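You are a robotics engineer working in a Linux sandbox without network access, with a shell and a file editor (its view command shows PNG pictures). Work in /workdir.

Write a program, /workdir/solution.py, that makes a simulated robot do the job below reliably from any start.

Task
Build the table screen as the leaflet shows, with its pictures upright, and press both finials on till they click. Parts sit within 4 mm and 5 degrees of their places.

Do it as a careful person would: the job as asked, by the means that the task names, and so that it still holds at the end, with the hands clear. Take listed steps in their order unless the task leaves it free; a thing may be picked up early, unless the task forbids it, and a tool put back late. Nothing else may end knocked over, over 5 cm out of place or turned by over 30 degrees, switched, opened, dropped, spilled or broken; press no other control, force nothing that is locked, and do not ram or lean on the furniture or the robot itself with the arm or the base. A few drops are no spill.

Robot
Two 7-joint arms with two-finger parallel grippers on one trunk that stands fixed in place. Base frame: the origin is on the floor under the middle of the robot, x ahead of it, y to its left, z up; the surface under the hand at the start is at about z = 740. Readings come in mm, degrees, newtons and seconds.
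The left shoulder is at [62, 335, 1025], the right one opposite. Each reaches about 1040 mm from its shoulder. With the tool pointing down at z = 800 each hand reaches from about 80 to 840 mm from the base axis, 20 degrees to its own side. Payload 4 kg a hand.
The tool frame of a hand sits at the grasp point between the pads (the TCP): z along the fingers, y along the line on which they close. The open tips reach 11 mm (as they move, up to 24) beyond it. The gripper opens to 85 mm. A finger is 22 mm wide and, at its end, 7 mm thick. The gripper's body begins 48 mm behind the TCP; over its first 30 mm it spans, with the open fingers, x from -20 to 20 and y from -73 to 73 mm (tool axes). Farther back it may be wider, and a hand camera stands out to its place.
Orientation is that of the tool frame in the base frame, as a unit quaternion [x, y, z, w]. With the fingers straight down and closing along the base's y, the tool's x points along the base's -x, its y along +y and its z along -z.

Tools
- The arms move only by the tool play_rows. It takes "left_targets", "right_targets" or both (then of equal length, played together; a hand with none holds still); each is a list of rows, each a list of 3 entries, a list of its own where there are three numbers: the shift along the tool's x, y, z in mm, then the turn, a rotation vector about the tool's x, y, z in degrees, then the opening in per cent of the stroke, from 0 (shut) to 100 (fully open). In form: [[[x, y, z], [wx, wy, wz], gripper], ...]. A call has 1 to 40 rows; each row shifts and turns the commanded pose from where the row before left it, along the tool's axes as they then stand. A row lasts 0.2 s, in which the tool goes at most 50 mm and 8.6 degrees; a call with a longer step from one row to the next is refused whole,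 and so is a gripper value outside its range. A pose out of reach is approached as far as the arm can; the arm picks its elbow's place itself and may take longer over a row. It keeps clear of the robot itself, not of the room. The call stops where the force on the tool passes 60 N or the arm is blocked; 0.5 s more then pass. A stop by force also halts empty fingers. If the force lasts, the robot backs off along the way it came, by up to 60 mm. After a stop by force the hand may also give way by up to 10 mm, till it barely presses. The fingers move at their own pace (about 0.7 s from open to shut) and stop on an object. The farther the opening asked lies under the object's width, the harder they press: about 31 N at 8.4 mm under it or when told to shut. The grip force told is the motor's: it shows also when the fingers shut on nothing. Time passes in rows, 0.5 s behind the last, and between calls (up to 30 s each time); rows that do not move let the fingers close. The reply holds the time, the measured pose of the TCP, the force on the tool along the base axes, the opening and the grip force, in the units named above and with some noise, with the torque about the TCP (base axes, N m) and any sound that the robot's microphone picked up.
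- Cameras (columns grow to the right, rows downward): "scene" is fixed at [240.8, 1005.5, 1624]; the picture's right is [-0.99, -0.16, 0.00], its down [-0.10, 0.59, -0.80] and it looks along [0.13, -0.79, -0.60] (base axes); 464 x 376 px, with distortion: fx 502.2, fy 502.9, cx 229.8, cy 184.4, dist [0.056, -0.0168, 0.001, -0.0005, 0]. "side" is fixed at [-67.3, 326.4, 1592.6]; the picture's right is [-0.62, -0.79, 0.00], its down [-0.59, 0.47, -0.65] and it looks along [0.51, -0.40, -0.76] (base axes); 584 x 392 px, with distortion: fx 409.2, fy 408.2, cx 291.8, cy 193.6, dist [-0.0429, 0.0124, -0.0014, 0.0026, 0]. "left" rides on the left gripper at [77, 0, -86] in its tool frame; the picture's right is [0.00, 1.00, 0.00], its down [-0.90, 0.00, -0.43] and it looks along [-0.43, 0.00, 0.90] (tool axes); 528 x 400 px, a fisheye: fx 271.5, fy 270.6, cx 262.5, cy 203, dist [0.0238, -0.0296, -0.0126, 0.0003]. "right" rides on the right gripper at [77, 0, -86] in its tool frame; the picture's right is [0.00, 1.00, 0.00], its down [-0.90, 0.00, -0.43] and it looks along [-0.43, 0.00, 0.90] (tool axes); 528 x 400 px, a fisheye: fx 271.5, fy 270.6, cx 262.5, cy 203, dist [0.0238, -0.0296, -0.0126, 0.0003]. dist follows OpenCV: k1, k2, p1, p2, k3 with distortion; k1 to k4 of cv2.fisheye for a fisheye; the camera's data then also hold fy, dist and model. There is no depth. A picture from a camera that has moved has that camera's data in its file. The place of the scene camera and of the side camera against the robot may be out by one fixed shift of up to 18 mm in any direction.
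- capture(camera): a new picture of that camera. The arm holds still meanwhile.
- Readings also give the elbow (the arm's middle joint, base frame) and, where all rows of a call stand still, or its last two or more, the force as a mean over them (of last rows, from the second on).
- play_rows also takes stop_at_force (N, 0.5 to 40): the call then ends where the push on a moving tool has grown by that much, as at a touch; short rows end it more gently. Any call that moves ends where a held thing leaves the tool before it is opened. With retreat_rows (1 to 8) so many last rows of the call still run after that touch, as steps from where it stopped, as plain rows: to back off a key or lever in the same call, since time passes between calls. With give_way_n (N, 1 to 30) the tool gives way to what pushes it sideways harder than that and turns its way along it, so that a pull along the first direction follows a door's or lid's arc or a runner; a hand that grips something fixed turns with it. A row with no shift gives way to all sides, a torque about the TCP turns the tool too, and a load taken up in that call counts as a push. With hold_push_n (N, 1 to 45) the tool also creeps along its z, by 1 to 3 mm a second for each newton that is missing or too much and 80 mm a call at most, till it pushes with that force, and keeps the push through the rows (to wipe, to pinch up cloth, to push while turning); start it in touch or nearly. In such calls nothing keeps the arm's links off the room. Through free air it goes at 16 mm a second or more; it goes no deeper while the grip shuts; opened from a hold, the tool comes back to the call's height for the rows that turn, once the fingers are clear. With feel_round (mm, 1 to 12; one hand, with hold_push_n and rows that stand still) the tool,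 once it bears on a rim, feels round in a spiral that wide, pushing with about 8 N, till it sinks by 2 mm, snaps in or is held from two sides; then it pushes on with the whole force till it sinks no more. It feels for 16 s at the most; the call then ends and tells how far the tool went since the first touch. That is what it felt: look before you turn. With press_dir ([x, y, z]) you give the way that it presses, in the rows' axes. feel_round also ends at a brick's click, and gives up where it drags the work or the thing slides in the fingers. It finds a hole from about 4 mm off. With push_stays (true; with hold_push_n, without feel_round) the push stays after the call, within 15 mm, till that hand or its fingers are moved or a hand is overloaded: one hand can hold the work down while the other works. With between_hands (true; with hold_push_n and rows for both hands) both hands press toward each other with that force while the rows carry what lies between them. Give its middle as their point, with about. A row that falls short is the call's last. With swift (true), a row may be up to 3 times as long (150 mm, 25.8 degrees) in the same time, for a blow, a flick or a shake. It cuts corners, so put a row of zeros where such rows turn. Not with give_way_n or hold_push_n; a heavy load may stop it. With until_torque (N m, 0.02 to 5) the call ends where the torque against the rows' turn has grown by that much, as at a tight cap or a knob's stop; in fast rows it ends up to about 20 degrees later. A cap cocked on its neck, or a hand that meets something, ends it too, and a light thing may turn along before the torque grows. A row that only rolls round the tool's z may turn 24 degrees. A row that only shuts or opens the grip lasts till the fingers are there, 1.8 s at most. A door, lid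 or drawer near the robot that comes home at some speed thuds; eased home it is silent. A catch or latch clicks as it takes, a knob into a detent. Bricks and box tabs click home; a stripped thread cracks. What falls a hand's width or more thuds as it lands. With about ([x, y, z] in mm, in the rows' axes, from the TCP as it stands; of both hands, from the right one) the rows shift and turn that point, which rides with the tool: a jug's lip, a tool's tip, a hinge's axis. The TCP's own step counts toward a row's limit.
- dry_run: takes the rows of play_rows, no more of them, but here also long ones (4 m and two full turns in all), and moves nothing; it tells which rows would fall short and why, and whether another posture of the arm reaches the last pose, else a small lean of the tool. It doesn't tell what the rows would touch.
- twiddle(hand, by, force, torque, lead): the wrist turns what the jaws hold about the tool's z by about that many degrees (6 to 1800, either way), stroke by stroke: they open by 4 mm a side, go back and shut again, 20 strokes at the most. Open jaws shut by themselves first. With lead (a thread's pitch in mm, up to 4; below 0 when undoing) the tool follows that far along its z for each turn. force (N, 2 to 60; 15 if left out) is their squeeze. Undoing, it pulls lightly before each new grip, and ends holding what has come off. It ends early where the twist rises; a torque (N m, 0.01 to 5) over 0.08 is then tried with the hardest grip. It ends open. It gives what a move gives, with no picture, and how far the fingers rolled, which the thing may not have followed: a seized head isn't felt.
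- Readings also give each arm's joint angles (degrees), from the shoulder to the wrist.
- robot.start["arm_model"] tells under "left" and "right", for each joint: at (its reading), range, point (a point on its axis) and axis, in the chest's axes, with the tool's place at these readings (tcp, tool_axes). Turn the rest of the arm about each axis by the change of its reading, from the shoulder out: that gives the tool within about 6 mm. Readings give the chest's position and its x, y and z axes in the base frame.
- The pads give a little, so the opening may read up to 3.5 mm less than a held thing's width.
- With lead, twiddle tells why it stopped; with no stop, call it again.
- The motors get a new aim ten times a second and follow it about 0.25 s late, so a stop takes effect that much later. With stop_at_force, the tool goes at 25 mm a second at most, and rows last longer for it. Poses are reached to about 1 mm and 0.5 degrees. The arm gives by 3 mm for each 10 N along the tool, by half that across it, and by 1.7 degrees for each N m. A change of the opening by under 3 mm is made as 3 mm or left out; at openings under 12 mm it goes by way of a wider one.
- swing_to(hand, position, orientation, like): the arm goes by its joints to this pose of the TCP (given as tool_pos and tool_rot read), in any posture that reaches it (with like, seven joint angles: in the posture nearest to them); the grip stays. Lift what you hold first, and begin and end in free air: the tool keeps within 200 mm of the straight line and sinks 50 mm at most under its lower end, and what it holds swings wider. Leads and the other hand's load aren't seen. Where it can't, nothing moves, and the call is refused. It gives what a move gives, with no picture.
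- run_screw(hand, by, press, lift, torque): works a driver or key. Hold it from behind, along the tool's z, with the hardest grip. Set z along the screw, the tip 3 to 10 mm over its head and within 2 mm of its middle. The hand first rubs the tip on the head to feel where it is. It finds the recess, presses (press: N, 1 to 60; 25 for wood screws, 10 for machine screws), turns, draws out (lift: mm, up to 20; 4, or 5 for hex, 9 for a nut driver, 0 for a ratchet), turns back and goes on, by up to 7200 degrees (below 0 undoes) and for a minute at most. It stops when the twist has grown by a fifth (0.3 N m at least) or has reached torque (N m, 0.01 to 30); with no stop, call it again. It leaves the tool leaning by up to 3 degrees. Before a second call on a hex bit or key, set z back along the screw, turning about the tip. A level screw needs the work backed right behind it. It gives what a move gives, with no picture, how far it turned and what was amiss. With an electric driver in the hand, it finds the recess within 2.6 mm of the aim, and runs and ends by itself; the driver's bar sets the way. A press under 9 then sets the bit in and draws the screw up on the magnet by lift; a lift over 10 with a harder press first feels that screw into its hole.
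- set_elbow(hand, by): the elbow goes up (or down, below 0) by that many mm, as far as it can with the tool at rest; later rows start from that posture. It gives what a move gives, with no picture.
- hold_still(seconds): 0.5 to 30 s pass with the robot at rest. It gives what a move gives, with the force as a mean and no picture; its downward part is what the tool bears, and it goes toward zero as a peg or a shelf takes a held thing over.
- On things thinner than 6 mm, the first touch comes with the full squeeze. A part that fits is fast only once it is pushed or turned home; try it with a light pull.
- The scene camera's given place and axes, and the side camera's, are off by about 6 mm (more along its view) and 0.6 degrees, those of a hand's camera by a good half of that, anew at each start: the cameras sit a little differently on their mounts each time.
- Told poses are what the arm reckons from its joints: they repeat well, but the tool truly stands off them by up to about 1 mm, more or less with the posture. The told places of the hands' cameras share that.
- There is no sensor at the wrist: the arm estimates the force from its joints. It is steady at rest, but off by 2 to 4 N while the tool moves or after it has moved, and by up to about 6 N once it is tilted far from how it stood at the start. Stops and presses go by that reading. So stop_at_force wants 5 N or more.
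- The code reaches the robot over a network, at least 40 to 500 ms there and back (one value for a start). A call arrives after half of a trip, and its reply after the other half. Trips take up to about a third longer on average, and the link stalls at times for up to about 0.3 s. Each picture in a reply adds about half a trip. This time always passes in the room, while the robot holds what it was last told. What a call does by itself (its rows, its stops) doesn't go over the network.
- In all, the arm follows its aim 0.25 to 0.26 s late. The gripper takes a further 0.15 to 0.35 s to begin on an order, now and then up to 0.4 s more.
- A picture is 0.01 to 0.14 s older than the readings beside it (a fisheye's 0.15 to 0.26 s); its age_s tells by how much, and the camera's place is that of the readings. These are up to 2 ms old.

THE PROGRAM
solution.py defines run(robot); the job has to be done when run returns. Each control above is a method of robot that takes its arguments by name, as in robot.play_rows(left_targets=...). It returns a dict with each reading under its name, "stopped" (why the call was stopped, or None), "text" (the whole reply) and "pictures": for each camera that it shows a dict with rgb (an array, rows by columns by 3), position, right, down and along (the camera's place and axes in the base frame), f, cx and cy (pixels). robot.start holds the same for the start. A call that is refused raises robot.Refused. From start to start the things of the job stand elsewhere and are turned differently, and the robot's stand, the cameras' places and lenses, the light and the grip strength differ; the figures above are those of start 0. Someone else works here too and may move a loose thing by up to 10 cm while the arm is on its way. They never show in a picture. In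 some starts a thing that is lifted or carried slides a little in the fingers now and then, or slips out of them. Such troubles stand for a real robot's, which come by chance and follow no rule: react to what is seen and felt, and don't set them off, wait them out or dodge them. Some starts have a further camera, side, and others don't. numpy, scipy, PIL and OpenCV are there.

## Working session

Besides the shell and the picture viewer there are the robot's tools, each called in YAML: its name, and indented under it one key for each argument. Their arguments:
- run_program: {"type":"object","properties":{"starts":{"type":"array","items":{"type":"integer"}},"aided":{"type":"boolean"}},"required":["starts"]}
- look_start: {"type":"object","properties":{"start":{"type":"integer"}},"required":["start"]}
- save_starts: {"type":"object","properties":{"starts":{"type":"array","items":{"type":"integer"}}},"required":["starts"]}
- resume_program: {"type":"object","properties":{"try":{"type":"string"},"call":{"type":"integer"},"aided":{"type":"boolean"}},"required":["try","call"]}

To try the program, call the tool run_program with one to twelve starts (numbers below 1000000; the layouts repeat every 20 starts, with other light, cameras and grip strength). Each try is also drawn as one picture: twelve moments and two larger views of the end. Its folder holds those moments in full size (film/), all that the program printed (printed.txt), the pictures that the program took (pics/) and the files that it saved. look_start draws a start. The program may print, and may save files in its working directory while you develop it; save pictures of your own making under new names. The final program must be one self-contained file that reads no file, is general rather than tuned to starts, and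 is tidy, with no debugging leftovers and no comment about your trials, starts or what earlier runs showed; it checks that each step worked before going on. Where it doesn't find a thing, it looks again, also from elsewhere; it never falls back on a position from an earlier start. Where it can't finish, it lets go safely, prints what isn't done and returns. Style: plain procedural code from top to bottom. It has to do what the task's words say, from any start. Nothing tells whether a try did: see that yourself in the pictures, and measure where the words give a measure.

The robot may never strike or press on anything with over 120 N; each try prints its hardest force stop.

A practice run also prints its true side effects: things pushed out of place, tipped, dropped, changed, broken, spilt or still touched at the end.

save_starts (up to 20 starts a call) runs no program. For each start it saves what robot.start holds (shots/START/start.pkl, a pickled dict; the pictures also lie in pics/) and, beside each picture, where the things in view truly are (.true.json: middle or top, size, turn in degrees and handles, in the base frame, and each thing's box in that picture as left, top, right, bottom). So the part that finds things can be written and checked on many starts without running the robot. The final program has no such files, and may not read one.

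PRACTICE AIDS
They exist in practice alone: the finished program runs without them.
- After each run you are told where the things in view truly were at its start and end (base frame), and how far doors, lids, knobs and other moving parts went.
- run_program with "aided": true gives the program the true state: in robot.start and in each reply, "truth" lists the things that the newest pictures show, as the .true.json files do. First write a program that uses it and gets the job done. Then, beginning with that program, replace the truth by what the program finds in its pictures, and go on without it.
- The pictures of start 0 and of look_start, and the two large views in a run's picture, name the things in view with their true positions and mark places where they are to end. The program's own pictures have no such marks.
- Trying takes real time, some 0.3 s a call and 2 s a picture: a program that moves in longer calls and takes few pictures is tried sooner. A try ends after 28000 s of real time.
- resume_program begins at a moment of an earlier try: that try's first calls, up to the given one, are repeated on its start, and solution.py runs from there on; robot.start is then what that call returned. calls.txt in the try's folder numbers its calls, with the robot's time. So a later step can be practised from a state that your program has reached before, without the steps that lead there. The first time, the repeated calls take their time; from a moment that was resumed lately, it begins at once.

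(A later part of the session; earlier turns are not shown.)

```bash
cd /workdir; cat > /tmp/e.py <<'E'
exec(open('/workdir/tools/ed.py').read())
sub(E,'''        found.append({
            "cost": 60 + abs(aside) / 5 + slant / 5 - 4 * bite, "width": 6, "rough": False,
            "pose": frame(rim + 3 * up + inward * (bite - tip_reach(6)), inward, side * up),
            "entry": frame(rim + (opening / 2 - 1.4) * closing + along * (bite - tip_reach(opening)), along, side * closing)})
''','''        pose = frame(rim + 3 * up + inward * (bite - tip_reach(6)), inward, side * up)
        entry = frame(rim + (opening / 2 - 1.4) * closing + along * (bite - tip_reach(opening)), along, side * closing)
        cost = 60 + abs(aside) / 5 + slant / 5 - 4 * bite
        found.append({"cost": cost, "pose": pose, "entry": entry, "width": 6, "rough": False})
''')
E
python3 /tmp/e.py; awk 'length>120 {print FILENAME": "FNR": "length}' src/*.py; sed -n 1,94p src/a_shapes.py; sed -n 180,188p src/a_shapes.py; sed -n 212,298p src/a_shapes.py; cat tools/mockall.sh; python3 -m pyflakes --version
```

```text
"""Builds the table screen: base, braces, posts, narrow panel, middle rail, plum panel, top rail, finials.

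Everything is found by fitting solid models to the hand cameras' pictures. One hand carries a part while
the other watches it from the side. Lengths are in mm, angles in degrees, poses are 4 x 4 matrices.
"""
from functools import lru_cache
from itertools import islice, product

import cv2
import numpy as np
from scipy.ndimage import distance_transform_edt
from scipy.spatial import ConvexHull
from scipy.spatial.transform import Rotation

TABLE = 740.0
BOARD = 9.0
HANDS = ("left", "right")
OTHER = {"left": "right", "right": "left"}
SIDE = {"left": 1, "right": -1}
UP = np.array([0.0, 0.0, 1.0])


# ---------------------------------------------------------------- poses

def shift(x=0.0, y=0.0, z=0.0):
    pose = np.eye(4)
    pose[:3, 3] = x, y, z
    return pose


def nudge(step):
    """The pose of a shift (first three numbers) and a rotation vector (last three)."""
    pose = shift(*step[:3])
    pose[:3, :3] = cv2.Rodrigues(np.radians(np.asarray(step[3:], float)))[0]
    return pose


def turn(x=0.0, y=0.0, z=0.0):
    return nudge([0, 0, 0, x, y, z])


def inverse(pose):
    return np.linalg.inv(pose)


def carry(pose, points):
    return points @ pose[:3, :3].T + pose[:3, 3]


def frame(origin, along, towards):
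    """The pose whose z runs along a direction and whose y points as nearly as it can towards another."""
    pose, z = shift(*origin), unit(np.asarray(along, float))
    x = unit(np.cross(towards, z))
    pose[:3, :3] = np.array([x, np.cross(z, x), z]).T
    return pose


def step_between(first, second):
    """Shift and rotation vector from one pose to another, in the first one's axes."""
    change = inverse(first) @ second
    return np.r_[change[:3, 3], Rotation.from_matrix(change[:3, :3]).as_rotvec(degrees=True)]


def gap(first, second):
    """Distance and angle between two poses."""
    step = step_between(first, second)
    return np.linalg.norm(step[:3]), np.linalg.norm(step[3:])


def heading(vector):
    return np.degrees(np.arctan2(vector[1], vector[0]))


def unit(vectors):
    return vectors / (np.linalg.norm(vectors, axis=-1, keepdims=True) + 1e-12)


# ---------------------------------------------------------------- shapes

NOTHING, WOOD, PALE, BRASS, DARK, FELT, ENAMEL, PAPER, ROBOT = range(9)


def solid(corners, stuff):
    """A convex solid with its face planes and its edges."""
    corners = np.array(corners, float)
    hull = ConvexHull(corners)
    edges = set()
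    for face, neighbours in enumerate(hull.neighbors):
        for across, neighbour in enumerate(neighbours):
            if hull.equations[face, :3] @ hull.equations[neighbour, :3] < 0.999:
                edges.add(tuple(sorted(np.delete(hull.simplices[face], across))))
    planes = np.unique(hull.equations.round(5), axis=0)
    return {"corners": corners, "planes": planes, "edges": sorted(edges), "stuff": stuff}

# Where the parts belong on the base, in the order of the leaflet, and where they wait on the boards.
SEATS = ([("brace", shift(80 * s, 28.5 * t, 33) @ turn(z=90 * t)) for s in SIDES for t in SIDES]
         + [("post", shift(80 * s, 0, 33) @ turn(z=90 + 90 * s)) for s in SIDES]
         + [("narrow panel", shift(z=33)), ("middle rail", shift(z=73)), ("plum panel", shift(z=87)),
            ("top rail", shift(z=193))] + [("finial", shift(83 * s, 0, 205)) for s in SIDES])
RACKS = {"post board": [("brace", shift(-23.3, y, 25)) for y in (93, 31, -31, -93)]
         + [("post", shift(69.5, y, 30) @ turn(z=180)) for y in (50, -50)],
         "panel board": [("narrow panel", shift(25, 0, 9) @ turn(z=90)), ("plum panel", shift(95, 0, 9) @ turn(z=90))]}


@lru_cache(maxsize=None)
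def hand_shape(width):
    """The gripper at this opening, with its camera and the wrist, in the tool frame. The pads come first."""
    half, tip = width / 2, tip_reach(width)
    pads = [box((-11, 11), (s * half, s * (half + 6.5)), (tip - 37.5, tip), ROBOT) for s in SIDES]
    backs = [box((-8, 8), (s * (half + 6), s * (half + 13.5)), (tip - 42, tip - 6), ROBOT) for s in SIDES]
    links = [solid([(x * t, y * s, z) for t in SIDES for x, y, z in
                    [(14, half + 0.5, tip - 39), (14, half + 14, tip - 38), (15, half + 32, tip - 46),
                     (19, half + 33, tip - 58), (15, 67, tip - 88), (15, 62, -97), (20, 6, -83)]], ROBOT)
             for s in SIDES]
    body = [box((-20, 20), (-36, 36), (-103, -54), ROBOT), box((-55, -30), (-12, 12), (-123, -83), ROBOT),
            lathed([(38, -101), (38, -200), (48, -290), (48, -355)], ROBOT, sides=12),
            box((30, 80), (-47, 47), (-176, -138), ROBOT)]
    camera = slab([(89, -83), (99, -107), (76, -118), (36, -127), (36, -116), (65, -94)], 14, ROBOT)
    return shape(pads + backs + links + body + [camera], 6.0)


@lru_cache(maxsize=None)
def fingertip_shape(width):
    """The pads, with those edges alone that the hand's camera sees against the room."""
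    half, tip = width / 2, tip_reach(width)
    rounded = mirrored([(11, tip - 37), (11, tip - 5), (10.3, tip - 2.5), (8.5, tip - 0.7), (6, tip)])
    return shape([solid([(x, s * y, z) for y in (half, half + 6.5) for x, z in rounded], ROBOT) for s in SIDES], 1.5,
                 lambda x, y, z: z > tip - 10 or (x < -10 and abs(y) < half + 1))


def thing(kind, pose):
    return {"kind": kind, "shape": SHAPES[kind], "pose": pose}


def hand_at(pose, width):
    return {"kind": "hand", "shape": hand_shape(round(width)), "pose": pose}


def middle_of(item):
    return carry(item["pose"], item["shape"]["middle"])


def lowest_point(item):
    return carry(item["pose"], item["shape"]["corners"])[:, 2].min()


def among(item, items):
    return any(item is one for one in items)


def likest(item, pose):
    """Of the poses in which the item would look as it does, the one nearest to the given pose."""
    return min((item["pose"] @ same for same in ALIKE.get(item["kind"], [turn()])), key=lambda one: gap(one, pose)[1])


def distance_to(item, points, limit=60.0):
    """The least distance of some points from an item, up to a limit; below zero inside, too small if anything."""
    form = item["shape"]
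    local = (np.atleast_2d(points) - item["pose"][:3, 3]) @ item["pose"][:3, :3]
    outside = np.max([abs(local[:, i] - form["middle"][i]) - form["half"][i] for i in range(3)], axis=0)
    near = np.flatnonzero(outside < limit)
    for one in form["solids"] if len(near) else []:
        heights = (one["planes"][:, :3] @ local[near].T + one["planes"][:, 3:]).max(0)
        limit = min(limit, np.maximum(heights, outside[near]).min())
    return limit


def distance_between(first, second, limit=60.0):
    for one, other in ((first, second), (second, first)):
        limit = distance_to(one, carry(other["pose"], other["shape"]["points"]), limit)
    return limit


def cast(origin, rays, items):
    """For each ray: the distance to the first item hit, its stuff there and its number in the list."""
    distance = np.full(len(rays), 1e9)
    stuff, owner = np.full(len(rays), NOTHING), np.full(len(rays), -1)
    for number, item in enumerate(items):
        start, ways = carry(inverse(item["pose"]), origin), rays @ item["pose"][:3, :3]
        towards = item["shape"]["middle"] - start
        near = np.flatnonzero(towards @ towards - (ways @ towards) ** 2 < item["shape"]["radius"] ** 2)
        for one in item["shape"]["solids"] if len(near) else []:
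            slope = one["planes"][:, :3] @ ways[near].T + 1e-12
            crossing = -(one["planes"][:, :3] @ start + one["planes"][:, 3])[:, None] / slope
            enter = np.where(slope < 0, crossing, -1e9).max(0)
            leave = np.where(slope > 0, crossing, 1e9).min(0)
            hit = (enter < leave) & (enter > 25) & (enter < distance[near])
            distance[near[hit]], stuff[near[hit]], owner[near[hit]] = enter[hit], one["stuff"], number
    return distance, stuff, owner

#!/bin/bash
cd /workdir; export OMP_NUM_THREADS=1 OPENBLAS_NUM_THREADS=1
echo ${@:-$(seq 0 19)} | tr ' ' '\n' | xargs -P 2 -n 1 python3 tools/mock.py 2>&1
python3.13: No module named pyflakes
```

```bash
cd /workdir; cat src/[a-z]_*.py > solution.py; python3 -m py_compile solution.py; wc -l solution.py; cp -r src /tmp/src_031; cp solution.py /tmp/solution_031.py; timeout 500 tools/mockall.sh 3 10 | tail -5
```

```text
2060 solution.py
3 ok cpu 17 sim 700 calls 273 swings 57 bra:r0/2 bra:r8/2 bra:r8/3 bra:r0/2 pos:r0/2 pos:r0/3 nar:l8/3 mid:l8/1 plu:l0/2 top:l0/2 fin:r90/4 fin:r75/3
10 ok cpu 24 sim 762 calls 291 swings 59 bra:r0/2 bra:r8/2 bra:r8/2 bra:r0/2 pos:r0/3 pos:r0/2 nar:l8/3 mid:l8/1 plu:l0/1 top:l0/3 fin:r75/4 fin:r90/4
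```

run_program:
  starts: [180,181,182,183,184,185,186,187,188,189,190,191]
  aided: false

```text
start 180: the program ran to its end; ended at 1366 s after 647 calls; force stops 0; side effects: none; picture: runs/031_start180/film.png
truly, at the start (base frame, mm): screen base middle [389.0, -7.0, 756.0], turned -127.0 degrees; carved brace middle [415.0, -182.0, 789.0], turned -90.0 degrees; carved brace middle [414.0, -244.0, 789.0], turned -90.0 degrees; carved brace middle [414.0, -306.0, 789.0], turned -90.0 degrees; carved brace middle [414.0, -368.0, 789.0], turned -90.0 degrees; grooved post middle [503.0, -225.0, 851.0], turned 180.0 degrees; grooved post middle [502.0, -325.0, 851.0], turned 180.0 degrees; narrow panel middle [466.0, 300.0, 769.0], turned -91.0 degrees; middle rail middle [406.0, 301.0, 756.0], turned -91.0 degrees; plum blossom panel middle [536.0, 298.0, 801.0], turned -91.0 degrees; top rail middle [336.0, 278.0, 767.0], turned 69.0 degrees; brass finial middle [340.0, -290.0, 758.0], turned 74.0 degrees; brass finial middle [539.0, -268.0, 758.0], turned -62.0 degrees; post board middle [433.0, -275.0, 755.0], turned -90.0 degrees; screen leaflet middle [776.0, -10.0, 873.0], turned -71.0 degrees; panel board middle [441.0, 300.0, 751.0], turned -91.0 degrees
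truly, at the end (base frame, mm): screen base middle [388.0, -7.0, 756.0], turned -127.0 degrees; carved brace middle [367.0, -91.0, 798.0], turned -126.0 degrees; carved brace middle [314.0, -51.0, 798.0], turned 54.0 degrees; carved brace middle [463.0, 38.0, 798.0], turned -127.0 degrees; carved brace middle [409.0, 77.0, 798.0], turned 53.0 degrees; grooved post middle [341.0, -71.0, 854.0], turned 54.0 degrees; grooved post middle [436.0, 57.0, 854.0], turned -126.0 degrees; narrow panel middle [388.0, -7.0, 793.0], turned 53.0 degrees; middle rail middle [389.0, -7.0, 820.0], turned 54.0 degrees; plum blossom panel middle [389.0, -7.0, 879.0], turned -127.0 degrees; top rail middle [388.0, -7.0, 951.0], turned 54.0 degrees; brass finial middle [339.0, -74.0, 960.0], turned -43.0 degrees; brass finial middle [438.0, 60.0, 960.0], turned -75.0 degrees; post board middle [433.0, -275.0, 755.0], turned -90.0 degrees; panel board middle [441.0, 300.0, 751.0], turned -91.0 degrees
Trying again: the brace slipped out of the right hand
Trying again: the narrow panel slipped out of the left hand
The screen is built.

start 181: the program ran to its end; ended at 1058 s after 518 calls; force stops 0; side effects: none; picture: runs/031_start181/film.png
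truly, at the start (base frame, mm): screen base middle [329.0, 21.0, 756.0], turned -33.0 degrees; carved brace middle [406.0, -197.0, 789.0], turned -94.0 degrees; carved brace middle [402.0, -259.0, 789.0], turned -94.0 degrees; carved brace middle [398.0, -320.0, 789.0], turned -94.0 degrees; carved brace middle [393.0, -382.0, 789.0], turned -94.0 degrees; grooved post middle [492.0, -246.0, 851.0], turned 176.0 degrees; grooved post middle [485.0, -346.0, 851.0], turned 176.0 degrees; narrow panel middle [457.0, 366.0, 769.0], turned -96.0 degrees; middle rail middle [397.0, 373.0, 756.0], turned -96.0 degrees; plum blossom panel middle [526.0, 359.0, 801.0], turned -96.0 degrees; top rail middle [320.0, 291.0, 767.0], turned -85.0 degrees; brass finial middle [350.0, -190.0, 758.0], turned -109.0 degrees; brass finial middle [569.0, -290.0, 749.0], turned -156.0 degrees; post board middle [418.0, -291.0, 755.0], turned -94.0 degrees; panel board middle [432.0, 369.0, 751.0], turned -96.0 degrees; screen leaflet middle [775.0, 25.0, 873.0], turned -95.0 degrees
truly, at the end (base frame, mm): screen base middle [329.0, 22.0, 756.0], turned -34.0 degrees; carved brace middle [414.0, 5.0, 798.0], turned -34.0 degrees; carved brace middle [377.0, -50.0, 798.0], turned 146.0 degrees; carved brace middle [282.0, 94.0, 798.0], turned -34.0 degrees; carved brace middle [245.0, 39.0, 798.0], turned 146.0 degrees; grooved post middle [396.0, -23.0, 854.0], turned 146.0 degrees; grooved post middle [263.0, 66.0, 854.0], turned -34.0 degrees; narrow panel middle [330.0, 22.0, 793.0], turned -34.0 degrees; middle rail middle [329.0, 22.0, 820.0], turned -34.0 degrees; plum blossom panel middle [329.0, 22.0, 879.0], turned 146.0 degrees; top rail middle [329.0, 22.0, 951.0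], turned 146.0 degrees; brass finial middle [260.0, 68.0, 960.0], turned 34.0 degrees; brass finial middle [399.0, -25.0, 960.0], turned 78.0 degrees; post board middle [418.0, -291.0, 755.0], turned -94.0 degrees; panel board middle [432.0, 369.0, 751.0], turned -96.0 degrees
The screen is built.

start 182: the program ran to its end; ended at 1077 s after 568 calls; force stops 0; side effects: none; picture: runs/031_start182/film.png
truly, at the start (base frame, mm): screen base middle [336.0, 67.0, 756.0], turned -164.0 degrees; carved brace middle [428.0, -233.0, 789.0], turned -100.0 degrees; carved brace middle [418.0, -294.0, 789.0], turned -100.0 degrees; carved brace middle [407.0, -355.0, 789.0], turned -100.0 degrees; carved brace middle [396.0, -416.0, 789.0], turned -100.0 degrees; grooved post middle [508.0, -290.0, 851.0], turned 170.0 degrees; grooved post middle [491.0, -389.0, 851.0], turned 170.0 degrees; narrow panel middle [457.0, 332.0, 769.0], turned -89.0 degrees; middle rail middle [397.0, 369.0, 756.0], turned 70.0 degrees; plum blossom panel middle [527.0, 333.0, 801.0], turned -89.0 degrees; top rail middle [332.0, 330.0, 767.0], turned -89.0 degrees; brass finial middle [482.0, -441.0, 758.0], turned 104.0 degrees; brass finial middle [481.0, -244.0, 758.0], turned 160.0 degrees; post board middle [431.0, -327.0, 755.0], turned -100.0 degrees; panel board middle [432.0, 332.0, 751.0], turned -89.0 degrees; screen leaflet middle [750.0, -67.0, 873.0], turned -110.0 degrees
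truly, at the end (base frame, mm): screen base middle [336.0, 68.0, 756.0], turned -164.0 degrees; carved brace middle [268.0, 14.0, 798.0], turned -164.0 degrees; carved brace middle [250.0, 78.0, 798.0], turned 16.0 degrees; carved brace middle [422.0, 58.0, 798.0], turned -164.0 degrees; carved brace middle [404.0, 122.0, 798.0], turned 16.0 degrees; grooved post middle [259.0, 46.0, 855.0], turned 15.0 degrees; grooved post middle [413.0, 90.0, 854.0], turned -164.0 degrees; narrow panel middle [337.0, 68.0, 793.0], turned 16.0 degrees; middle rail middle [336.0, 68.0, 820.0], turned -164.0 degrees; plum blossom panel middle [336.0, 68.0, 879.0], turned -164.0 degrees; top rail middle [336.0, 68.0, 951.0], turned 16.0 degrees; brass finial middle [416.0, 91.0, 960.0], turned -96.0 degrees; brass finial middle [255.0, 45.0, 960.0], turned -82.0 degrees; post board middle [431.0, -327.0, 755.0], turned -100.0 degrees; panel board middle [432.0, 332.0, 751.0], turned -89.0 degrees
Trying again: the top rail slipped out of the left hand
Trying again: the finial has slid in the fingers
The screen is built.

start 183: the program ran to its end; ended at 959 s after 533 calls; force stops 0; side effects: none; picture: runs/031_start183/film.png
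truly, at the start (base frame, mm): screen base middle [377.0, 5.0, 756.0], turned 61.0 degrees; carved brace middle [465.0, -253.0, 789.0], turned -90.0 degrees; carved brace middle [465.0, -315.0, 789.0], turned -90.0 degrees; carved brace middle [465.0, -377.0, 789.0], turned -90.0 degrees; carved brace middle [465.0, -439.0, 789.0], turned -90.0 degrees; grooved post middle [554.0, -296.0, 851.0], turned 180.0 degrees; grooved post middle [554.0, -396.0, 851.0], turned 180.0 degrees; narrow panel middle [519.0, 370.0, 769.0], turned -88.0 degrees; middle rail middle [484.0, 292.0, 756.0], turned 90.0 degrees; plum blossom panel middle [589.0, 373.0, 801.0], turned -88.0 degrees; top rail middle [361.0, 299.0, 765.0], turned 67.0 degrees; brass finial middle [593.0, -442.0, 758.0], turned 13.0 degrees; brass finial middle [503.0, -408.0, 758.0], turned -40.0 degrees; post board middle [484.0, -346.0, 755.0], turned -90.0 degrees; panel board middle [494.0, 369.0, 751.0], turned -88.0 degrees; screen leaflet middle [803.0, -77.0, 873.0], turned -98.0 degrees
truly, at the end (base frame, mm): screen base middle [377.0, 5.0, 756.0], turned 61.0 degrees; carved brace middle [367.0, -81.0, 798.0], turned -119.0 degrees; carved brace middle [309.0, -49.0, 798.0], turned 61.0 degrees; carved brace middle [445.0, 59.0, 798.0], turned -119.0 degrees; carved brace middle [387.0, 91.0, 798.0], turned 61.0 degrees; grooved post middle [338.0, -65.0, 854.0], turned 61.0 degrees; grooved post middle [416.0, 75.0, 854.0], turned -119.0 degrees; narrow panel middle [377.0, 5.0, 793.0], turned -119.0 degrees; middle rail middle [377.0, 5.0, 820.0], turned -119.0 degrees; plum blossom panel middle [378.0, 5.0, 879.0], turned -119.0 degrees; top rail middle [378.0, 5.0, 951.0], turned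 -119.0 degrees; brass finial middle [336.0, -68.0, 960.0], turned -97.0 degrees; brass finial middle [418.0, 78.0, 960.0], turned -21.0 degrees; post board middle [484.0, -346.0, 755.0], turned -90.0 degrees; panel board middle [494.0, 369.0, 751.0], turned -88.0 degrees
The screen is built.

start 184: the program ran to its end; ended at 1056 s after 539 calls; force stops 0; side effects: none; picture: runs/031_start184/film.png
truly, at the start (base frame, mm): screen base middle [479.0, 102.0, 756.0], turned -102.0 degrees; carved brace middle [468.0, -188.0, 789.0], turned -88.0 degrees; carved brace middle [470.0, -250.0, 789.0], turned -88.0 degrees; carved brace middle [473.0, -312.0, 789.0], turned -88.0 degrees; carved brace middle [475.0, -374.0, 789.0], turned -88.0 degrees; grooved post middle [558.0, -228.0, 851.0], turned -178.0 degrees; grooved post middle [562.0, -328.0, 851.0], turned -178.0 degrees; narrow panel middle [506.0, 415.0, 769.0], turned -88.0 degrees; middle rail middle [456.0, 330.0, 756.0], turned -84.0 degrees; plum blossom panel middle [575.0, 417.0, 801.0], turned -88.0 degrees; top rail middle [381.0, 411.0, 767.0], turned -88.0 degrees; brass finial middle [619.0, -214.0, 751.0], turned -37.0 degrees; brass finial middle [385.0, -249.0, 758.0], turned -8.0 degrees; post board middle [490.0, -280.0, 755.0], turned -88.0 degrees; panel board middle [481.0, 414.0, 751.0], turned -88.0 degrees; screen leaflet middle [796.0, 44.0, 873.0], turned -103.0 degrees
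truly, at the end (base frame, mm): screen base middle [479.0, 102.0, 756.0], turned -101.0 degrees; carved brace middle [495.0, 17.0, 798.0], turned -102.0 degrees; carved brace middle [430.0, 31.0, 798.0], turned 79.0 degrees; carved brace middle [527.0, 174.0, 798.0], turned -101.0 degrees; carved brace middle [462.0, 187.0, 798.0], turned 78.0 degrees; grooved post middle [463.0, 24.0, 854.0], turned 78.0 degrees; grooved post middle [495.0, 181.0, 855.0], turned -101.0 degrees; narrow panel middle [479.0, 101.0, 793.0], turned -101.0 degrees; middle rail middle [479.0, 102.0, 820.0], turned -101.0 degrees; plum blossom panel middle [479.0, 102.0, 879.0], turned -102.0 degrees; top rail middle [479.0, 103.0, 951.0], turned -102.0 degrees; brass finial middle [495.0, 184.0, 960.0], turned -139.0 degrees; brass finial middle [462.0, 20.0, 960.0], turned -48.0 degrees; panel board middle [481.0, 414.0, 751.0], turned -88.0 degrees; post board middle [490.0, -280.0, 755.0], turned -88.0 degrees
The screen is built.

start 185: the program ran to its end; ended at 1112 s after 587 calls; force stops 0; side effects: none; picture: runs/031_start185/film.png
truly, at the start (base frame, mm): screen base middle [498.0, 10.0, 756.0], turned 15.0 degrees; carved brace middle [486.0, -240.0, 789.0], turned -97.0 degrees; carved brace middle [478.0, -302.0, 789.0], turned -97.0 degrees; carved brace middle [470.0, -363.0, 789.0], turned -97.0 degrees; carved brace middle [463.0, -425.0, 789.0], turned -97.0 degrees; grooved post middle [568.0, -294.0, 851.0], turned 173.0 degrees; grooved post middle [556.0, -393.0, 851.0], turned 173.0 degrees; narrow panel middle [509.0, 379.0, 769.0], turned -86.0 degrees; middle rail middle [450.0, 422.0, 756.0], turned 71.0 degrees; plum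 blossom panel middle [579.0, 384.0, 801.0], turned -86.0 degrees; top rail middle [385.0, 242.0, 765.0], turned 12.0 degrees; brass finial middle [648.0, -315.0, 749.0], turned -168.0 degrees; brass finial middle [515.0, -379.0, 758.0], turned 146.0 degrees; post board middle [492.0, -335.0, 755.0], turned -97.0 degrees; screen leaflet middle [799.0, -32.0, 873.0], turned -74.0 degrees
truly, at the end (base frame, mm): screen base middle [498.0, 9.0, 756.0], turned 15.0 degrees; carved brace middle [430.0, -43.0, 798.0], turned -165.0 degrees; carved brace middle [413.0, 21.0, 798.0], turned 15.0 degrees; carved brace middle [584.0, -2.0, 798.0], turned -165.0 degrees; carved brace middle [567.0, 62.0, 798.0], turned 15.0 degrees; grooved post middle [421.0, -11.0, 855.0], turned 15.0 degrees; grooved post middle [576.0, 30.0, 855.0], turned -165.0 degrees; narrow panel middle [499.0, 10.0, 793.0], turned 15.0 degrees; middle rail middle [498.0, 9.0, 820.0], turned -165.0 degrees; plum blossom panel middle [498.0, 9.0, 879.0], turned -165.0 degrees; top rail middle [499.0, 9.0, 951.0], turned -165.0 degrees; brass finial middle [418.0, -12.0, 960.0], turned 127.0 degrees; brass finial middle [579.0, 31.0, 960.0], turned -97.0 degrees; post board middle [492.0, -335.0, 755.0], turned -97.0 degrees; panel board middle [484.0, 377.0, 751.0], turned -86.0 degrees
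Trying again: the brace has slid in the fingers
Trying again: the brace has slid in the fingers
The screen is built.

start 186: the program ran to its end; ended at 1150 s after 598 calls; force stops 0; side effects: none; picture: runs/031_start186/film.png
truly, at the start (base frame, mm): screen base middle [404.0, 24.0, 756.0], turned 56.0 degrees; carved brace middle [427.0, -177.0, 789.0], turned -90.0 degrees; carved brace middle [427.0, -239.0, 789.0], turned -90.0 degrees; carved brace middle [427.0, -301.0, 789.0], turned -90.0 degrees; carved brace middle [427.0, -363.0, 789.0], turned -90.0 degrees; grooved post middle [515.0, -220.0, 851.0], turned -180.0 degrees; grooved post middle [515.0, -320.0, 851.0], turned -180.0 degrees; narrow panel middle [454.0, 326.0, 769.0], turned -83.0 degrees; middle rail middle [391.0, 336.0, 756.0], turned -98.0 degrees; plum blossom panel middle [524.0, 335.0, 801.0], turned -83.0 degrees; top rail middle [310.0, 422.0, 767.0], turned -112.0 degrees; brass finial middle [311.0, -292.0, 749.0], turned 76.0 degrees; brass finial middle [389.0, -327.0, 758.0], turned 121.0 degrees; post board middle [445.0, -270.0, 755.0], turned -90.0 degrees; panel board middle [430.0, 323.0, 751.0], turned -83.0 degrees; screen leaflet middle [766.0, 27.0, 873.0], turned -104.0 degrees
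truly, at the end (base frame, mm): screen base middle [403.0, 25.0, 756.0], turned 57.0 degrees; carved brace middle [387.0, -60.0, 798.0], turned -123.0 degrees; carved brace middle [332.0, -23.0, 798.0], turned 57.0 degrees; carved brace middle [475.0, 74.0, 798.0], turned -123.0 degrees; carved brace middle [420.0, 110.0, 798.0], turned 56.0 degrees; grooved post middle [359.0, -42.0, 854.0], turned 57.0 degrees; grooved post middle [447.0, 92.0, 854.0], turned -123.0 degrees; narrow panel middle [403.0, 25.0, 793.0], turned -123.0 degrees; middle rail middle [404.0, 26.0, 820.0], turned -123.0 degrees; plum blossom panel middle [404.0, 26.0, 879.0], turned -123.0 degrees; top rail middle [404.0, 25.0, 951.0], turned -123.0 degrees; brass finial middle [449.0, 95.0, 960.0], turned -87.0 degrees; brass finial middle [358.0, -44.0, 960.0], turned -102.0 degrees; post board middle [445.0, -270.0, 755.0], turned -90.0 degrees; panel board middle [429.0, 323.0, 751.0], turned -83.0 degrees
The screen is built.

start 187: the program ran to its end; ended at 1388 s after 693 calls; force stops 0; side effects: none; picture: runs/031_start187/film.png
truly, at the start (base frame, mm): screen base middle [438.0, -20.0, 756.0], turned -63.0 degrees; carved brace middle [477.0, -227.0, 789.0], turned -90.0 degrees; carved brace middle [477.0, -289.0, 789.0], turned -90.0 degrees; carved brace middle [477.0, -351.0, 789.0], turned -90.0 degrees; carved brace middle [477.0, -413.0, 789.0], turned -90.0 degrees; grooved post middle [565.0, -270.0, 851.0], turned -180.0 degrees; grooved post middle [565.0, -370.0, 851.0], turned -180.0 degrees; narrow panel middle [515.0, 345.0, 769.0], turned -100.0 degrees; middle rail middle [456.0, 356.0, 756.0], turned -100.0 degrees; plum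 blossom panel middle [584.0, 333.0, 801.0], turned -100.0 degrees; top rail middle [411.0, 319.0, 767.0], turned -104.0 degrees; brass finial middle [376.0, -362.0, 758.0], turned -86.0 degrees; brass finial middle [559.0, -211.0, 758.0], turned -28.0 degrees; post board middle [495.0, -320.0, 755.0], turned -90.0 degrees; panel board middle [491.0, 350.0, 751.0], turned -100.0 degrees; screen leaflet middle [794.0, -97.0, 873.0], turned -72.0 degrees
truly, at the end (base frame, mm): screen base middle [437.0, -20.0, 756.0], turned -63.0 degrees; carved brace middle [503.0, -76.0, 798.0], turned -63.0 degrees; carved brace middle [444.0, -106.0, 798.0], turned 117.0 degrees; carved brace middle [431.0, 66.0, 798.0], turned -63.0 degrees; carved brace middle [372.0, 36.0, 798.0], turned 117.0 degrees; grooved post middle [401.0, 52.0, 854.0], turned -63.0 degrees; grooved post middle [474.0, -91.0, 855.0], turned 117.0 degrees; narrow panel middle [437.0, -20.0, 793.0], turned -63.0 degrees; middle rail middle [437.0, -19.0, 820.0], turned 117.0 degrees; plum blossom panel middle [437.0, -19.0, 879.0], turned 117.0 degrees; top rail middle [438.0, -19.0, 951.0], turned 117.0 degrees; brass finial middle [400.0, 55.0, 960.0], turned 49.0 degrees; brass finial middle [475.0, -94.0, 960.0], turned -55.0 degrees; post board middle [495.0, -320.0, 755.0], turned -90.0 degrees; panel board middle [491.0, 350.0, 751.0], turned -100.0 degrees
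Trying again: the post did not come up with the hand
Trying again: the middle rail slipped out of the left hand
The screen is built.

start 188: the program ran to its end; ended at 1098 s after 518 calls; force stops 0; side effects: none; picture: runs/031_start188/film.png
truly, at the start (base frame, mm): screen base middle [389.0, 111.0, 756.0], turned 16.0 degrees; carved brace middle [478.0, -99.0, 789.0], turned -106.0 degrees; carved brace middle [460.0, -159.0, 789.0], turned -106.0 degrees; carved brace middle [443.0, -218.0, 789.0], turned -106.0 degrees; carved brace middle [426.0, -278.0, 789.0], turned -106.0 degrees; grooved post middle [551.0, -165.0, 851.0], turned 164.0 degrees; grooved post middle [523.0, -261.0, 851.0], turned 164.0 degrees; narrow panel middle [520.0, 414.0, 769.0], turned -109.0 degrees; middle rail middle [460.0, 326.0, 756.0], turned 71.0 degrees; plum blossom panel middle [586.0, 391.0, 801.0], turned -109.0 degrees; top rail middle [423.0, 523.0, 767.0], turned -98.0 degrees; brass finial middle [371.0, -149.0, 758.0], turned 161.0 degrees; brass finial middle [397.0, -69.0, 758.0], turned -31.0 degrees; post board middle [470.0, -194.0, 755.0], turned -106.0 degrees; panel board middle [497.0, 422.0, 751.0], turned -109.0 degrees; screen leaflet middle [806.0, 157.0, 873.0], turned -85.0 degrees
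truly, at the end (base frame, mm): screen base middle [389.0, 111.0, 756.0], turned 16.0 degrees; carved brace middle [321.0, 58.0, 798.0], turned -164.0 degrees; carved brace middle [303.0, 121.0, 798.0], turned 16.0 degrees; carved brace middle [475.0, 101.0, 798.0], turned -164.0 degrees; carved brace middle [457.0, 164.0, 798.0], turned 16.0 degrees; grooved post middle [312.0, 89.0, 854.0], turned 16.0 degrees; grooved post middle [466.0, 132.0, 854.0], turned -164.0 degrees; narrow panel middle [390.0, 111.0, 793.0], turned 16.0 degrees; middle rail middle [389.0, 111.0, 820.0], turned -165.0 degrees; plum blossom panel middle [390.0, 110.0, 879.0], turned -164.0 degrees; top rail middle [390.0, 111.0, 951.0], turned -164.0 degrees; brass finial middle [470.0, 133.0, 960.0], turned -111.0 degrees; brass finial middle [309.0, 88.0, 960.0], turned -36.0 degrees; panel board middle [497.0, 422.0, 751.0], turned -109.0 degrees; post board middle [470.0, -194.0, 755.0], turned -106.0 degrees
The screen is built.

start 189: the program ran to its end; ended at 1016 s after 540 calls; force stops 0; side effects: none; picture: runs/031_start189/film.png
truly, at the start (base frame, mm): screen base middle [503.0, 25.0, 756.0], turned -83.0 degrees; carved brace middle [449.0, -180.0, 789.0], turned -99.0 degrees; carved brace middle [439.0, -241.0, 789.0], turned -99.0 degrees; carved brace middle [428.0, -302.0, 789.0], turned -99.0 degrees; carved brace middle [418.0, -363.0, 789.0], turned -99.0 degrees; grooved post middle [529.0, -237.0, 851.0], turned 171.0 degrees; grooved post middle [513.0, -335.0, 851.0], turned 171.0 degrees; narrow panel middle [507.0, 388.0, 769.0], turned -106.0 degrees; middle rail middle [449.0, 405.0, 756.0], turned -106.0 degrees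; plum blossom panel middle [574.0, 369.0, 801.0], turned -106.0 degrees; top rail middle [387.0, 424.0, 767.0], turned -106.0 degrees; brass finial middle [603.0, -344.0, 749.0], turned 153.0 degrees; brass finial middle [368.0, -427.0, 749.0], turned 79.0 degrees; post board middle [452.0, -274.0, 755.0], turned -99.0 degrees; screen leaflet middle [771.0, 96.0, 873.0], turned -86.0 degrees; panel board middle [483.0, 395.0, 751.0], turned -106.0 degrees
truly, at the end (base frame, mm): screen base middle [504.0, 25.0, 756.0], turned -84.0 degrees; carved brace middle [545.0, -51.0, 798.0], turned -84.0 degrees; carved brace middle [480.0, -59.0, 798.0], turned 96.0 degrees; carved brace middle [527.0, 108.0, 798.0], turned -83.0 degrees; carved brace middle [462.0, 100.0, 797.0], turned 96.0 degrees; grooved post middle [512.0, -55.0, 854.0], turned 96.0 degrees; grooved post middle [495.0, 104.0, 854.0], turned -83.0 degrees; narrow panel middle [504.0, 25.0, 793.0], turned -84.0 degrees; middle rail middle [504.0, 25.0, 820.0], turned -84.0 degrees; plum blossom panel middle [504.0, 25.0, 879.0], turned -84.0 degrees; top rail middle [503.0, 25.0, 951.0], turned -84.0 degrees; brass finial middle [513.0, -58.0, 960.0], turned 32.0 degrees; brass finial middle [494.0, 107.0, 960.0], turned -62.0 degrees; panel board middle [483.0, 395.0, 751.0], turned -106.0 degrees; post board middle [452.0, -274.0, 755.0], turned -99.0 degrees
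The screen is built.

start 190: the program ran to its end; ended at 984 s after 528 calls; force stops 0; side effects: none; picture: runs/031_start190/film.png
truly, at the start (base frame, mm): screen base middle [442.0, -91.0, 756.0], turned -101.0 degrees; carved brace middle [399.0, -255.0, 789.0], turned -85.0 degrees; carved brace middle [404.0, -317.0, 789.0], turned -85.0 degrees; carved brace middle [409.0, -379.0, 789.0], turned -85.0 degrees; carved brace middle [414.0, -441.0, 789.0], turned -85.0 degrees; grooved post middle [491.0, -291.0, 851.0], turned -175.0 degrees; grooved post middle [499.0, -391.0, 851.0], turned -175.0 degrees; narrow panel middle [454.0, 305.0, 769.0], turned -70.0 degrees; middle rail middle [370.0, 361.0, 756.0], turned 138.0 degrees; plum blossom panel middle [520.0, 329.0, 801.0], turned -70.0 degrees; top rail middle [337.0, 261.0, 767.0], turned -70.0 degrees; brass finial middle [454.0, -408.0, 758.0], turned -15.0 degrees; brass finial middle [503.0, -445.0, 758.0], turned -149.0 degrees; post board middle [425.0, -346.0, 755.0], turned -85.0 degrees; screen leaflet middle [723.0, -56.0, 873.0], turned -84.0 degrees
truly, at the end (base frame, mm): screen base middle [442.0, -91.0, 756.0], turned -100.0 degrees; carved brace middle [460.0, -176.0, 798.0], turned -101.0 degrees; carved brace middle [395.0, -164.0, 798.0], turned 79.0 degrees; carved brace middle [489.0, -18.0, 798.0], turned -100.0 degrees; carved brace middle [424.0, -6.0, 798.0], turned 79.0 degrees; grooved post middle [428.0, -170.0, 855.0], turned 79.0 degrees; grooved post middle [457.0, -12.0, 855.0], turned -100.0 degrees; narrow panel middle [442.0, -92.0, 793.0], turned -100.0 degrees; middle rail middle [442.0, -91.0, 820.0], turned -100.0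 degrees; plum blossom panel middle [443.0, -91.0, 879.0], turned -100.0 degrees; top rail middle [442.0, -91.0, 951.0], turned -100.0 degrees; brass finial middle [457.0, -9.0, 960.0], turned 160.0 degrees; brass finial middle [427.0, -173.0, 960.0], turned -77.0 degrees; post board middle [425.0, -346.0, 755.0], turned -85.0 degrees; panel board middle [431.0, 296.0, 751.0], turned -70.0 degrees
The screen is built.

start 191: the program ran to its end; ended at 1299 s after 581 calls; force stops 0; side effects: none; picture: runs/031_start191/film.png
truly, at the start (base frame, mm): screen base middle [464.0, 44.0, 756.0], turned 15.0 degrees; carved brace middle [458.0, -187.0, 789.0], turned -84.0 degrees; carved brace middle [464.0, -249.0, 789.0], turned -84.0 degrees; carved brace middle [471.0, -310.0, 789.0], turned -84.0 degrees; carved brace middle [477.0, -372.0, 789.0], turned -84.0 degrees; grooved post middle [550.0, -220.0, 851.0], turned -174.0 degrees; grooved post middle [560.0, -320.0, 851.0], turned -174.0 degrees; narrow panel middle [515.0, 333.0, 769.0], turned -101.0 degrees; middle rail middle [456.0, 345.0, 756.0], turned -101.0 degrees; plum blossom panel middle [584.0, 320.0, 801.0], turned -101.0 degrees; top rail middle [389.0, 390.0, 767.0], turned -101.0 degrees; brass finial middle [495.0, -94.0, 749.0], turned -67.0 degrees; brass finial middle [601.0, -336.0, 758.0], turned 81.0 degrees; post board middle [486.0, -277.0, 755.0], turned -84.0 degrees; panel board middle [491.0, 338.0, 751.0], turned -101.0 degrees
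truly, at the end (base frame, mm): screen base middle [463.0, 45.0, 756.0], turned 15.0 degrees; carved brace middle [395.0, -8.0, 798.0], turned -165.0 degrees; carved brace middle [378.0, 56.0, 798.0], turned 15.0 degrees; carved brace middle [549.0, 34.0, 798.0], turned -165.0 degrees; carved brace middle [532.0, 98.0, 798.0], turned 15.0 degrees; grooved post middle [386.0, 24.0, 855.0], turned 15.0 degrees; grooved post middle [540.0, 66.0, 855.0], turned -165.0 degrees; narrow panel middle [463.0, 45.0, 793.0], turned 15.0 degrees; middle rail middle [464.0, 45.0, 820.0], turned 15.0 degrees; plum blossom panel middle [464.0, 45.0, 879.0], turned -165.0 degrees; top rail middle [463.0, 44.0, 951.0], turned 15.0 degrees; brass finial middle [383.0, 23.0, 960.0], turned -97.0 degrees; brass finial middle [543.0, 67.0, 960.0], turned -112.0 degrees; post board middle [486.0, -277.0, 755.0], turned -84.0 degrees; panel board middle [490.0, 338.0, 751.0], turned -101.0 degrees
Trying again: the top rail slipped out of the left hand
The screen is built.
```

```bash
cd /workdir; ls runs/031_start180 runs/031_start180/film; python3 -c "
from PIL import Image; import glob
for f in sorted(glob.glob('runs/031_start180/film/*'))[-3:]+['runs/031_start180/film.png']: print(f,Image.open(f).size)"
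```

```text
runs/031_start180:
calls.txt
film
film.png
pics
printed.txt
solution.py

runs/031_start180/film:
00_0s.png
01_49s.png
02_112s.png
03_162s.png
04_231s.png
05_287s.png
06_441s.png
07_549s.png
08_771s.png
09_1076s.png
10_1195s.png
11_1366s.png
runs/031_start180/film/09_1076s.png (640, 400)
runs/031_start180/film/10_1195s.png (640, 400)
runs/031_start180/film/11_1366s.png (640, 400)
runs/031_start180/film.png (1280, 1000)
```

View /workdir/runs/031_start180/film.png

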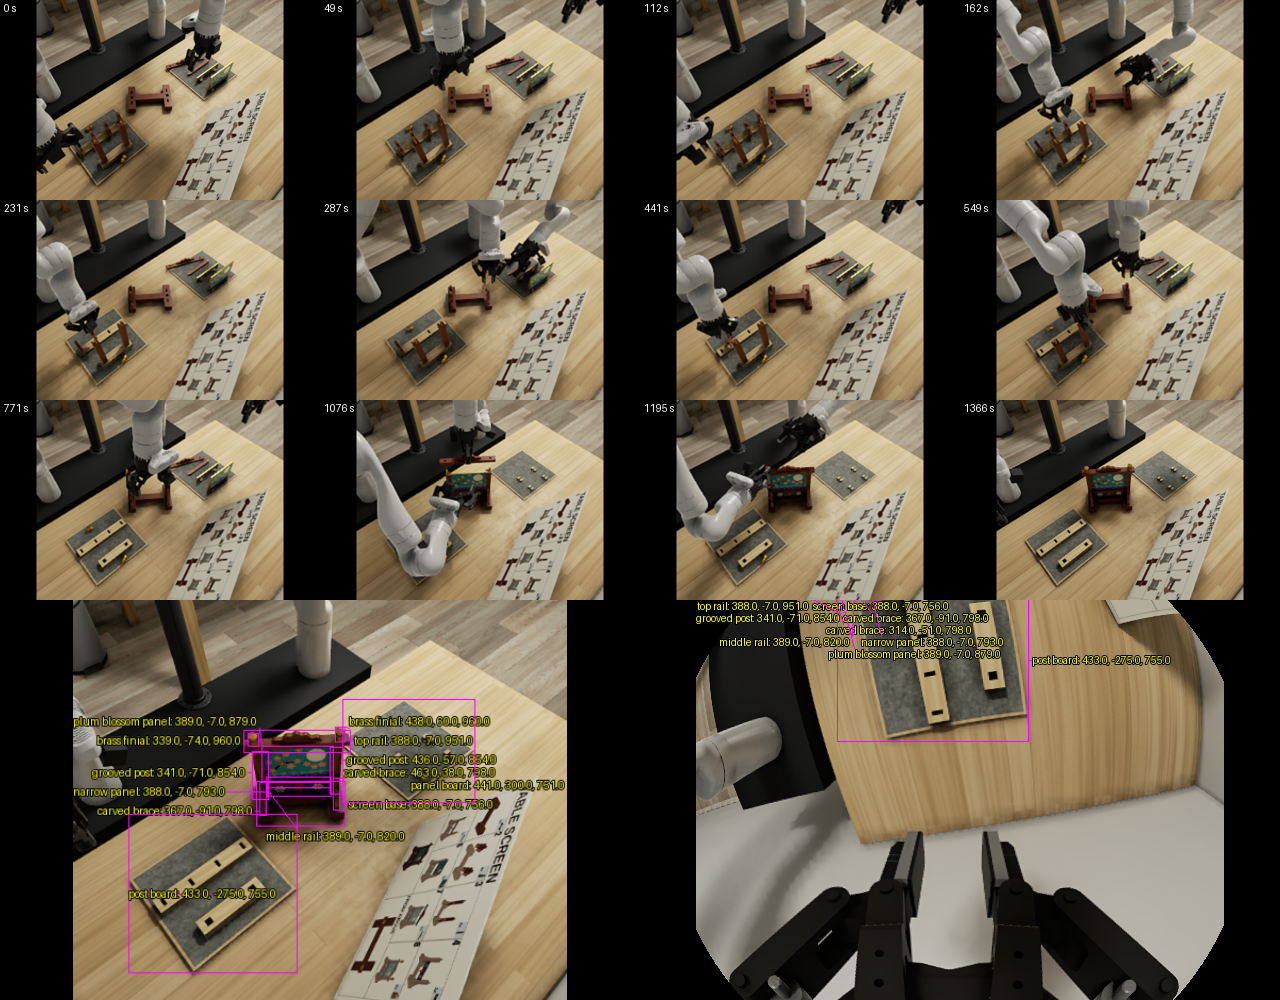

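```bash
cd /workdir; ls runs/031_start180/pics | sed -n '1,6p;$p'; cat runs/031_start180/pics/$(ls runs/031_start180/pics | grep json | tail -1) 2>/dev/null | head -c 600; echo; sed -n '1,3p;40,43p' runs/031_start180/calls.txt | cut -c1-250
```

```text
000_left.json
000_left.png
000_right.json
000_right.png
000_scene.json
000_scene.png
697_left.png
{"position": [537.1, 214.6, 1061.6], "right": [-0.2493, -0.4016, 0.8813], "down": [-0.7978, 0.601, 0.0481], "along": [-0.549, -0.691, -0.4703], "f": 271.5, "cx": 262.5, "cy": 203.0, "fy": 270.6, "dist": [0.0238, -0.0296, -0.0126, 0.0003], "model": "fisheye", "age_s": 0.227}
1 3.0 s swing_to
2 15.9 s swing_to
3 16.8 s play_rows
40 135.4 s swing_to
41 136.5 s hold_still
42 136.7 s capture
43 136.9 s capture
```

```bash
cd /workdir; export OMP_NUM_THREADS=1; cat > tools/front.py <<'E'
"""front.py RUN:x,y,yaw ... : rectified front views of the narrow and plum panels from the run's own pictures"""
import sys,json,glob,os; sys.path.insert(0,'/workdir/tools')
from dbg import *
import cv2
m=module()
def views(d,lo):
    fs=sorted(glob.glob(f'/workdir/runs/{d}/pics/*_left.json')+glob.glob(f'/workdir/runs/{d}/pics/*_right.json'),key=lambda f:int(os.path.basename(f).split('_')[0]))
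    for f in fs[int(len(fs)*lo[0]):int(len(fs)*lo[1])]:
        j=json.load(open(f)); T=m.shift(*j['position']); T[:3,:3]=np.array([j['right'],j['down'],j['along']]).T
        yield f[:-4]+'png',{'pose':T,'focus':np.array([j['f'],j['fy']]),'centre':np.array([j['cx'],j['cy']]),'lens':np.array(j['dist']),'rgb':np.zeros((400,528,3))}
def best(d,T,z0,z1,span,s=2.0):
    xs,zs=np.meshgrid(np.arange(-76,76,1/s),np.arange(z1,z0,-1/s)); out=[]
    for f,v in views(d,span):
        e=m.carry(m.inverse(T),v['pose'][:3,3]); side=np.sign(e[1])
        P=m.carry(T,np.dstack([-side*xs,np.full(xs.shape,3*side),zs])); px=m.project(v,P)
        r=e-[0,0,(z0+z1)/2]; q=abs(r[1])/np.linalg.norm(r)**2*m.in_picture(v,px).mean()
        if q<0.0005: continue
        im=m.sample(np.array(Image.open(f).convert('RGB')),px); g=im.astype(float)
        blue=((g[...,2]>g[...,0]+3)|(g[...,1]>g[...,0]+10)).mean()
        out.append((q*blue**2,im))
    im=max(out,key=lambda o:o[0])[1].astype(float); return Image.fromarray(np.clip(255*(im/np.percentile(im,99))**0.7,0,255).astype(np.uint8))
ims=[]
for a in sys.argv[1:]:
    d,p=a.split(':'); p=[float(v) for v in p.split(',')]; T=m.shift(p[0],p[1],740)@m.turn(z=p[2])
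    if len(p)>3: im=best(d,T,0,58,(0,.6))
    else:
        im=Image.new('RGB',(304,300)); im.paste(best(d,T,87,191,(.6,1)),(0,0)); im.paste(best(d,T,29,75,(.55,1)),(0,208))
    ImageDraw.Draw(im).text((3,3),d[-3:]+(' start' if len(p)>3 else ''),fill=(255,255,0)); ims.append(im)
pack(ims,width=1240)
E
python3 tools/front.py 031_start180:388,-7,53 031_start181:329,22,-34 031_start182:336,68,16 031_start183:377,5,61 031_start184:479,102,-101 031_start185:498,9,15 031_start186:403,25,57 031_start187:437,-20,-63 031_start188:389,111,16 031_start189:504,25,-84 031_start190:442,-91,-100 031_start191:463,45,15 031_start180:466,300,-91,0 031_start181:457,366,-96,0 031_start184:506,415,-88,0
```

```text
(no output)
```

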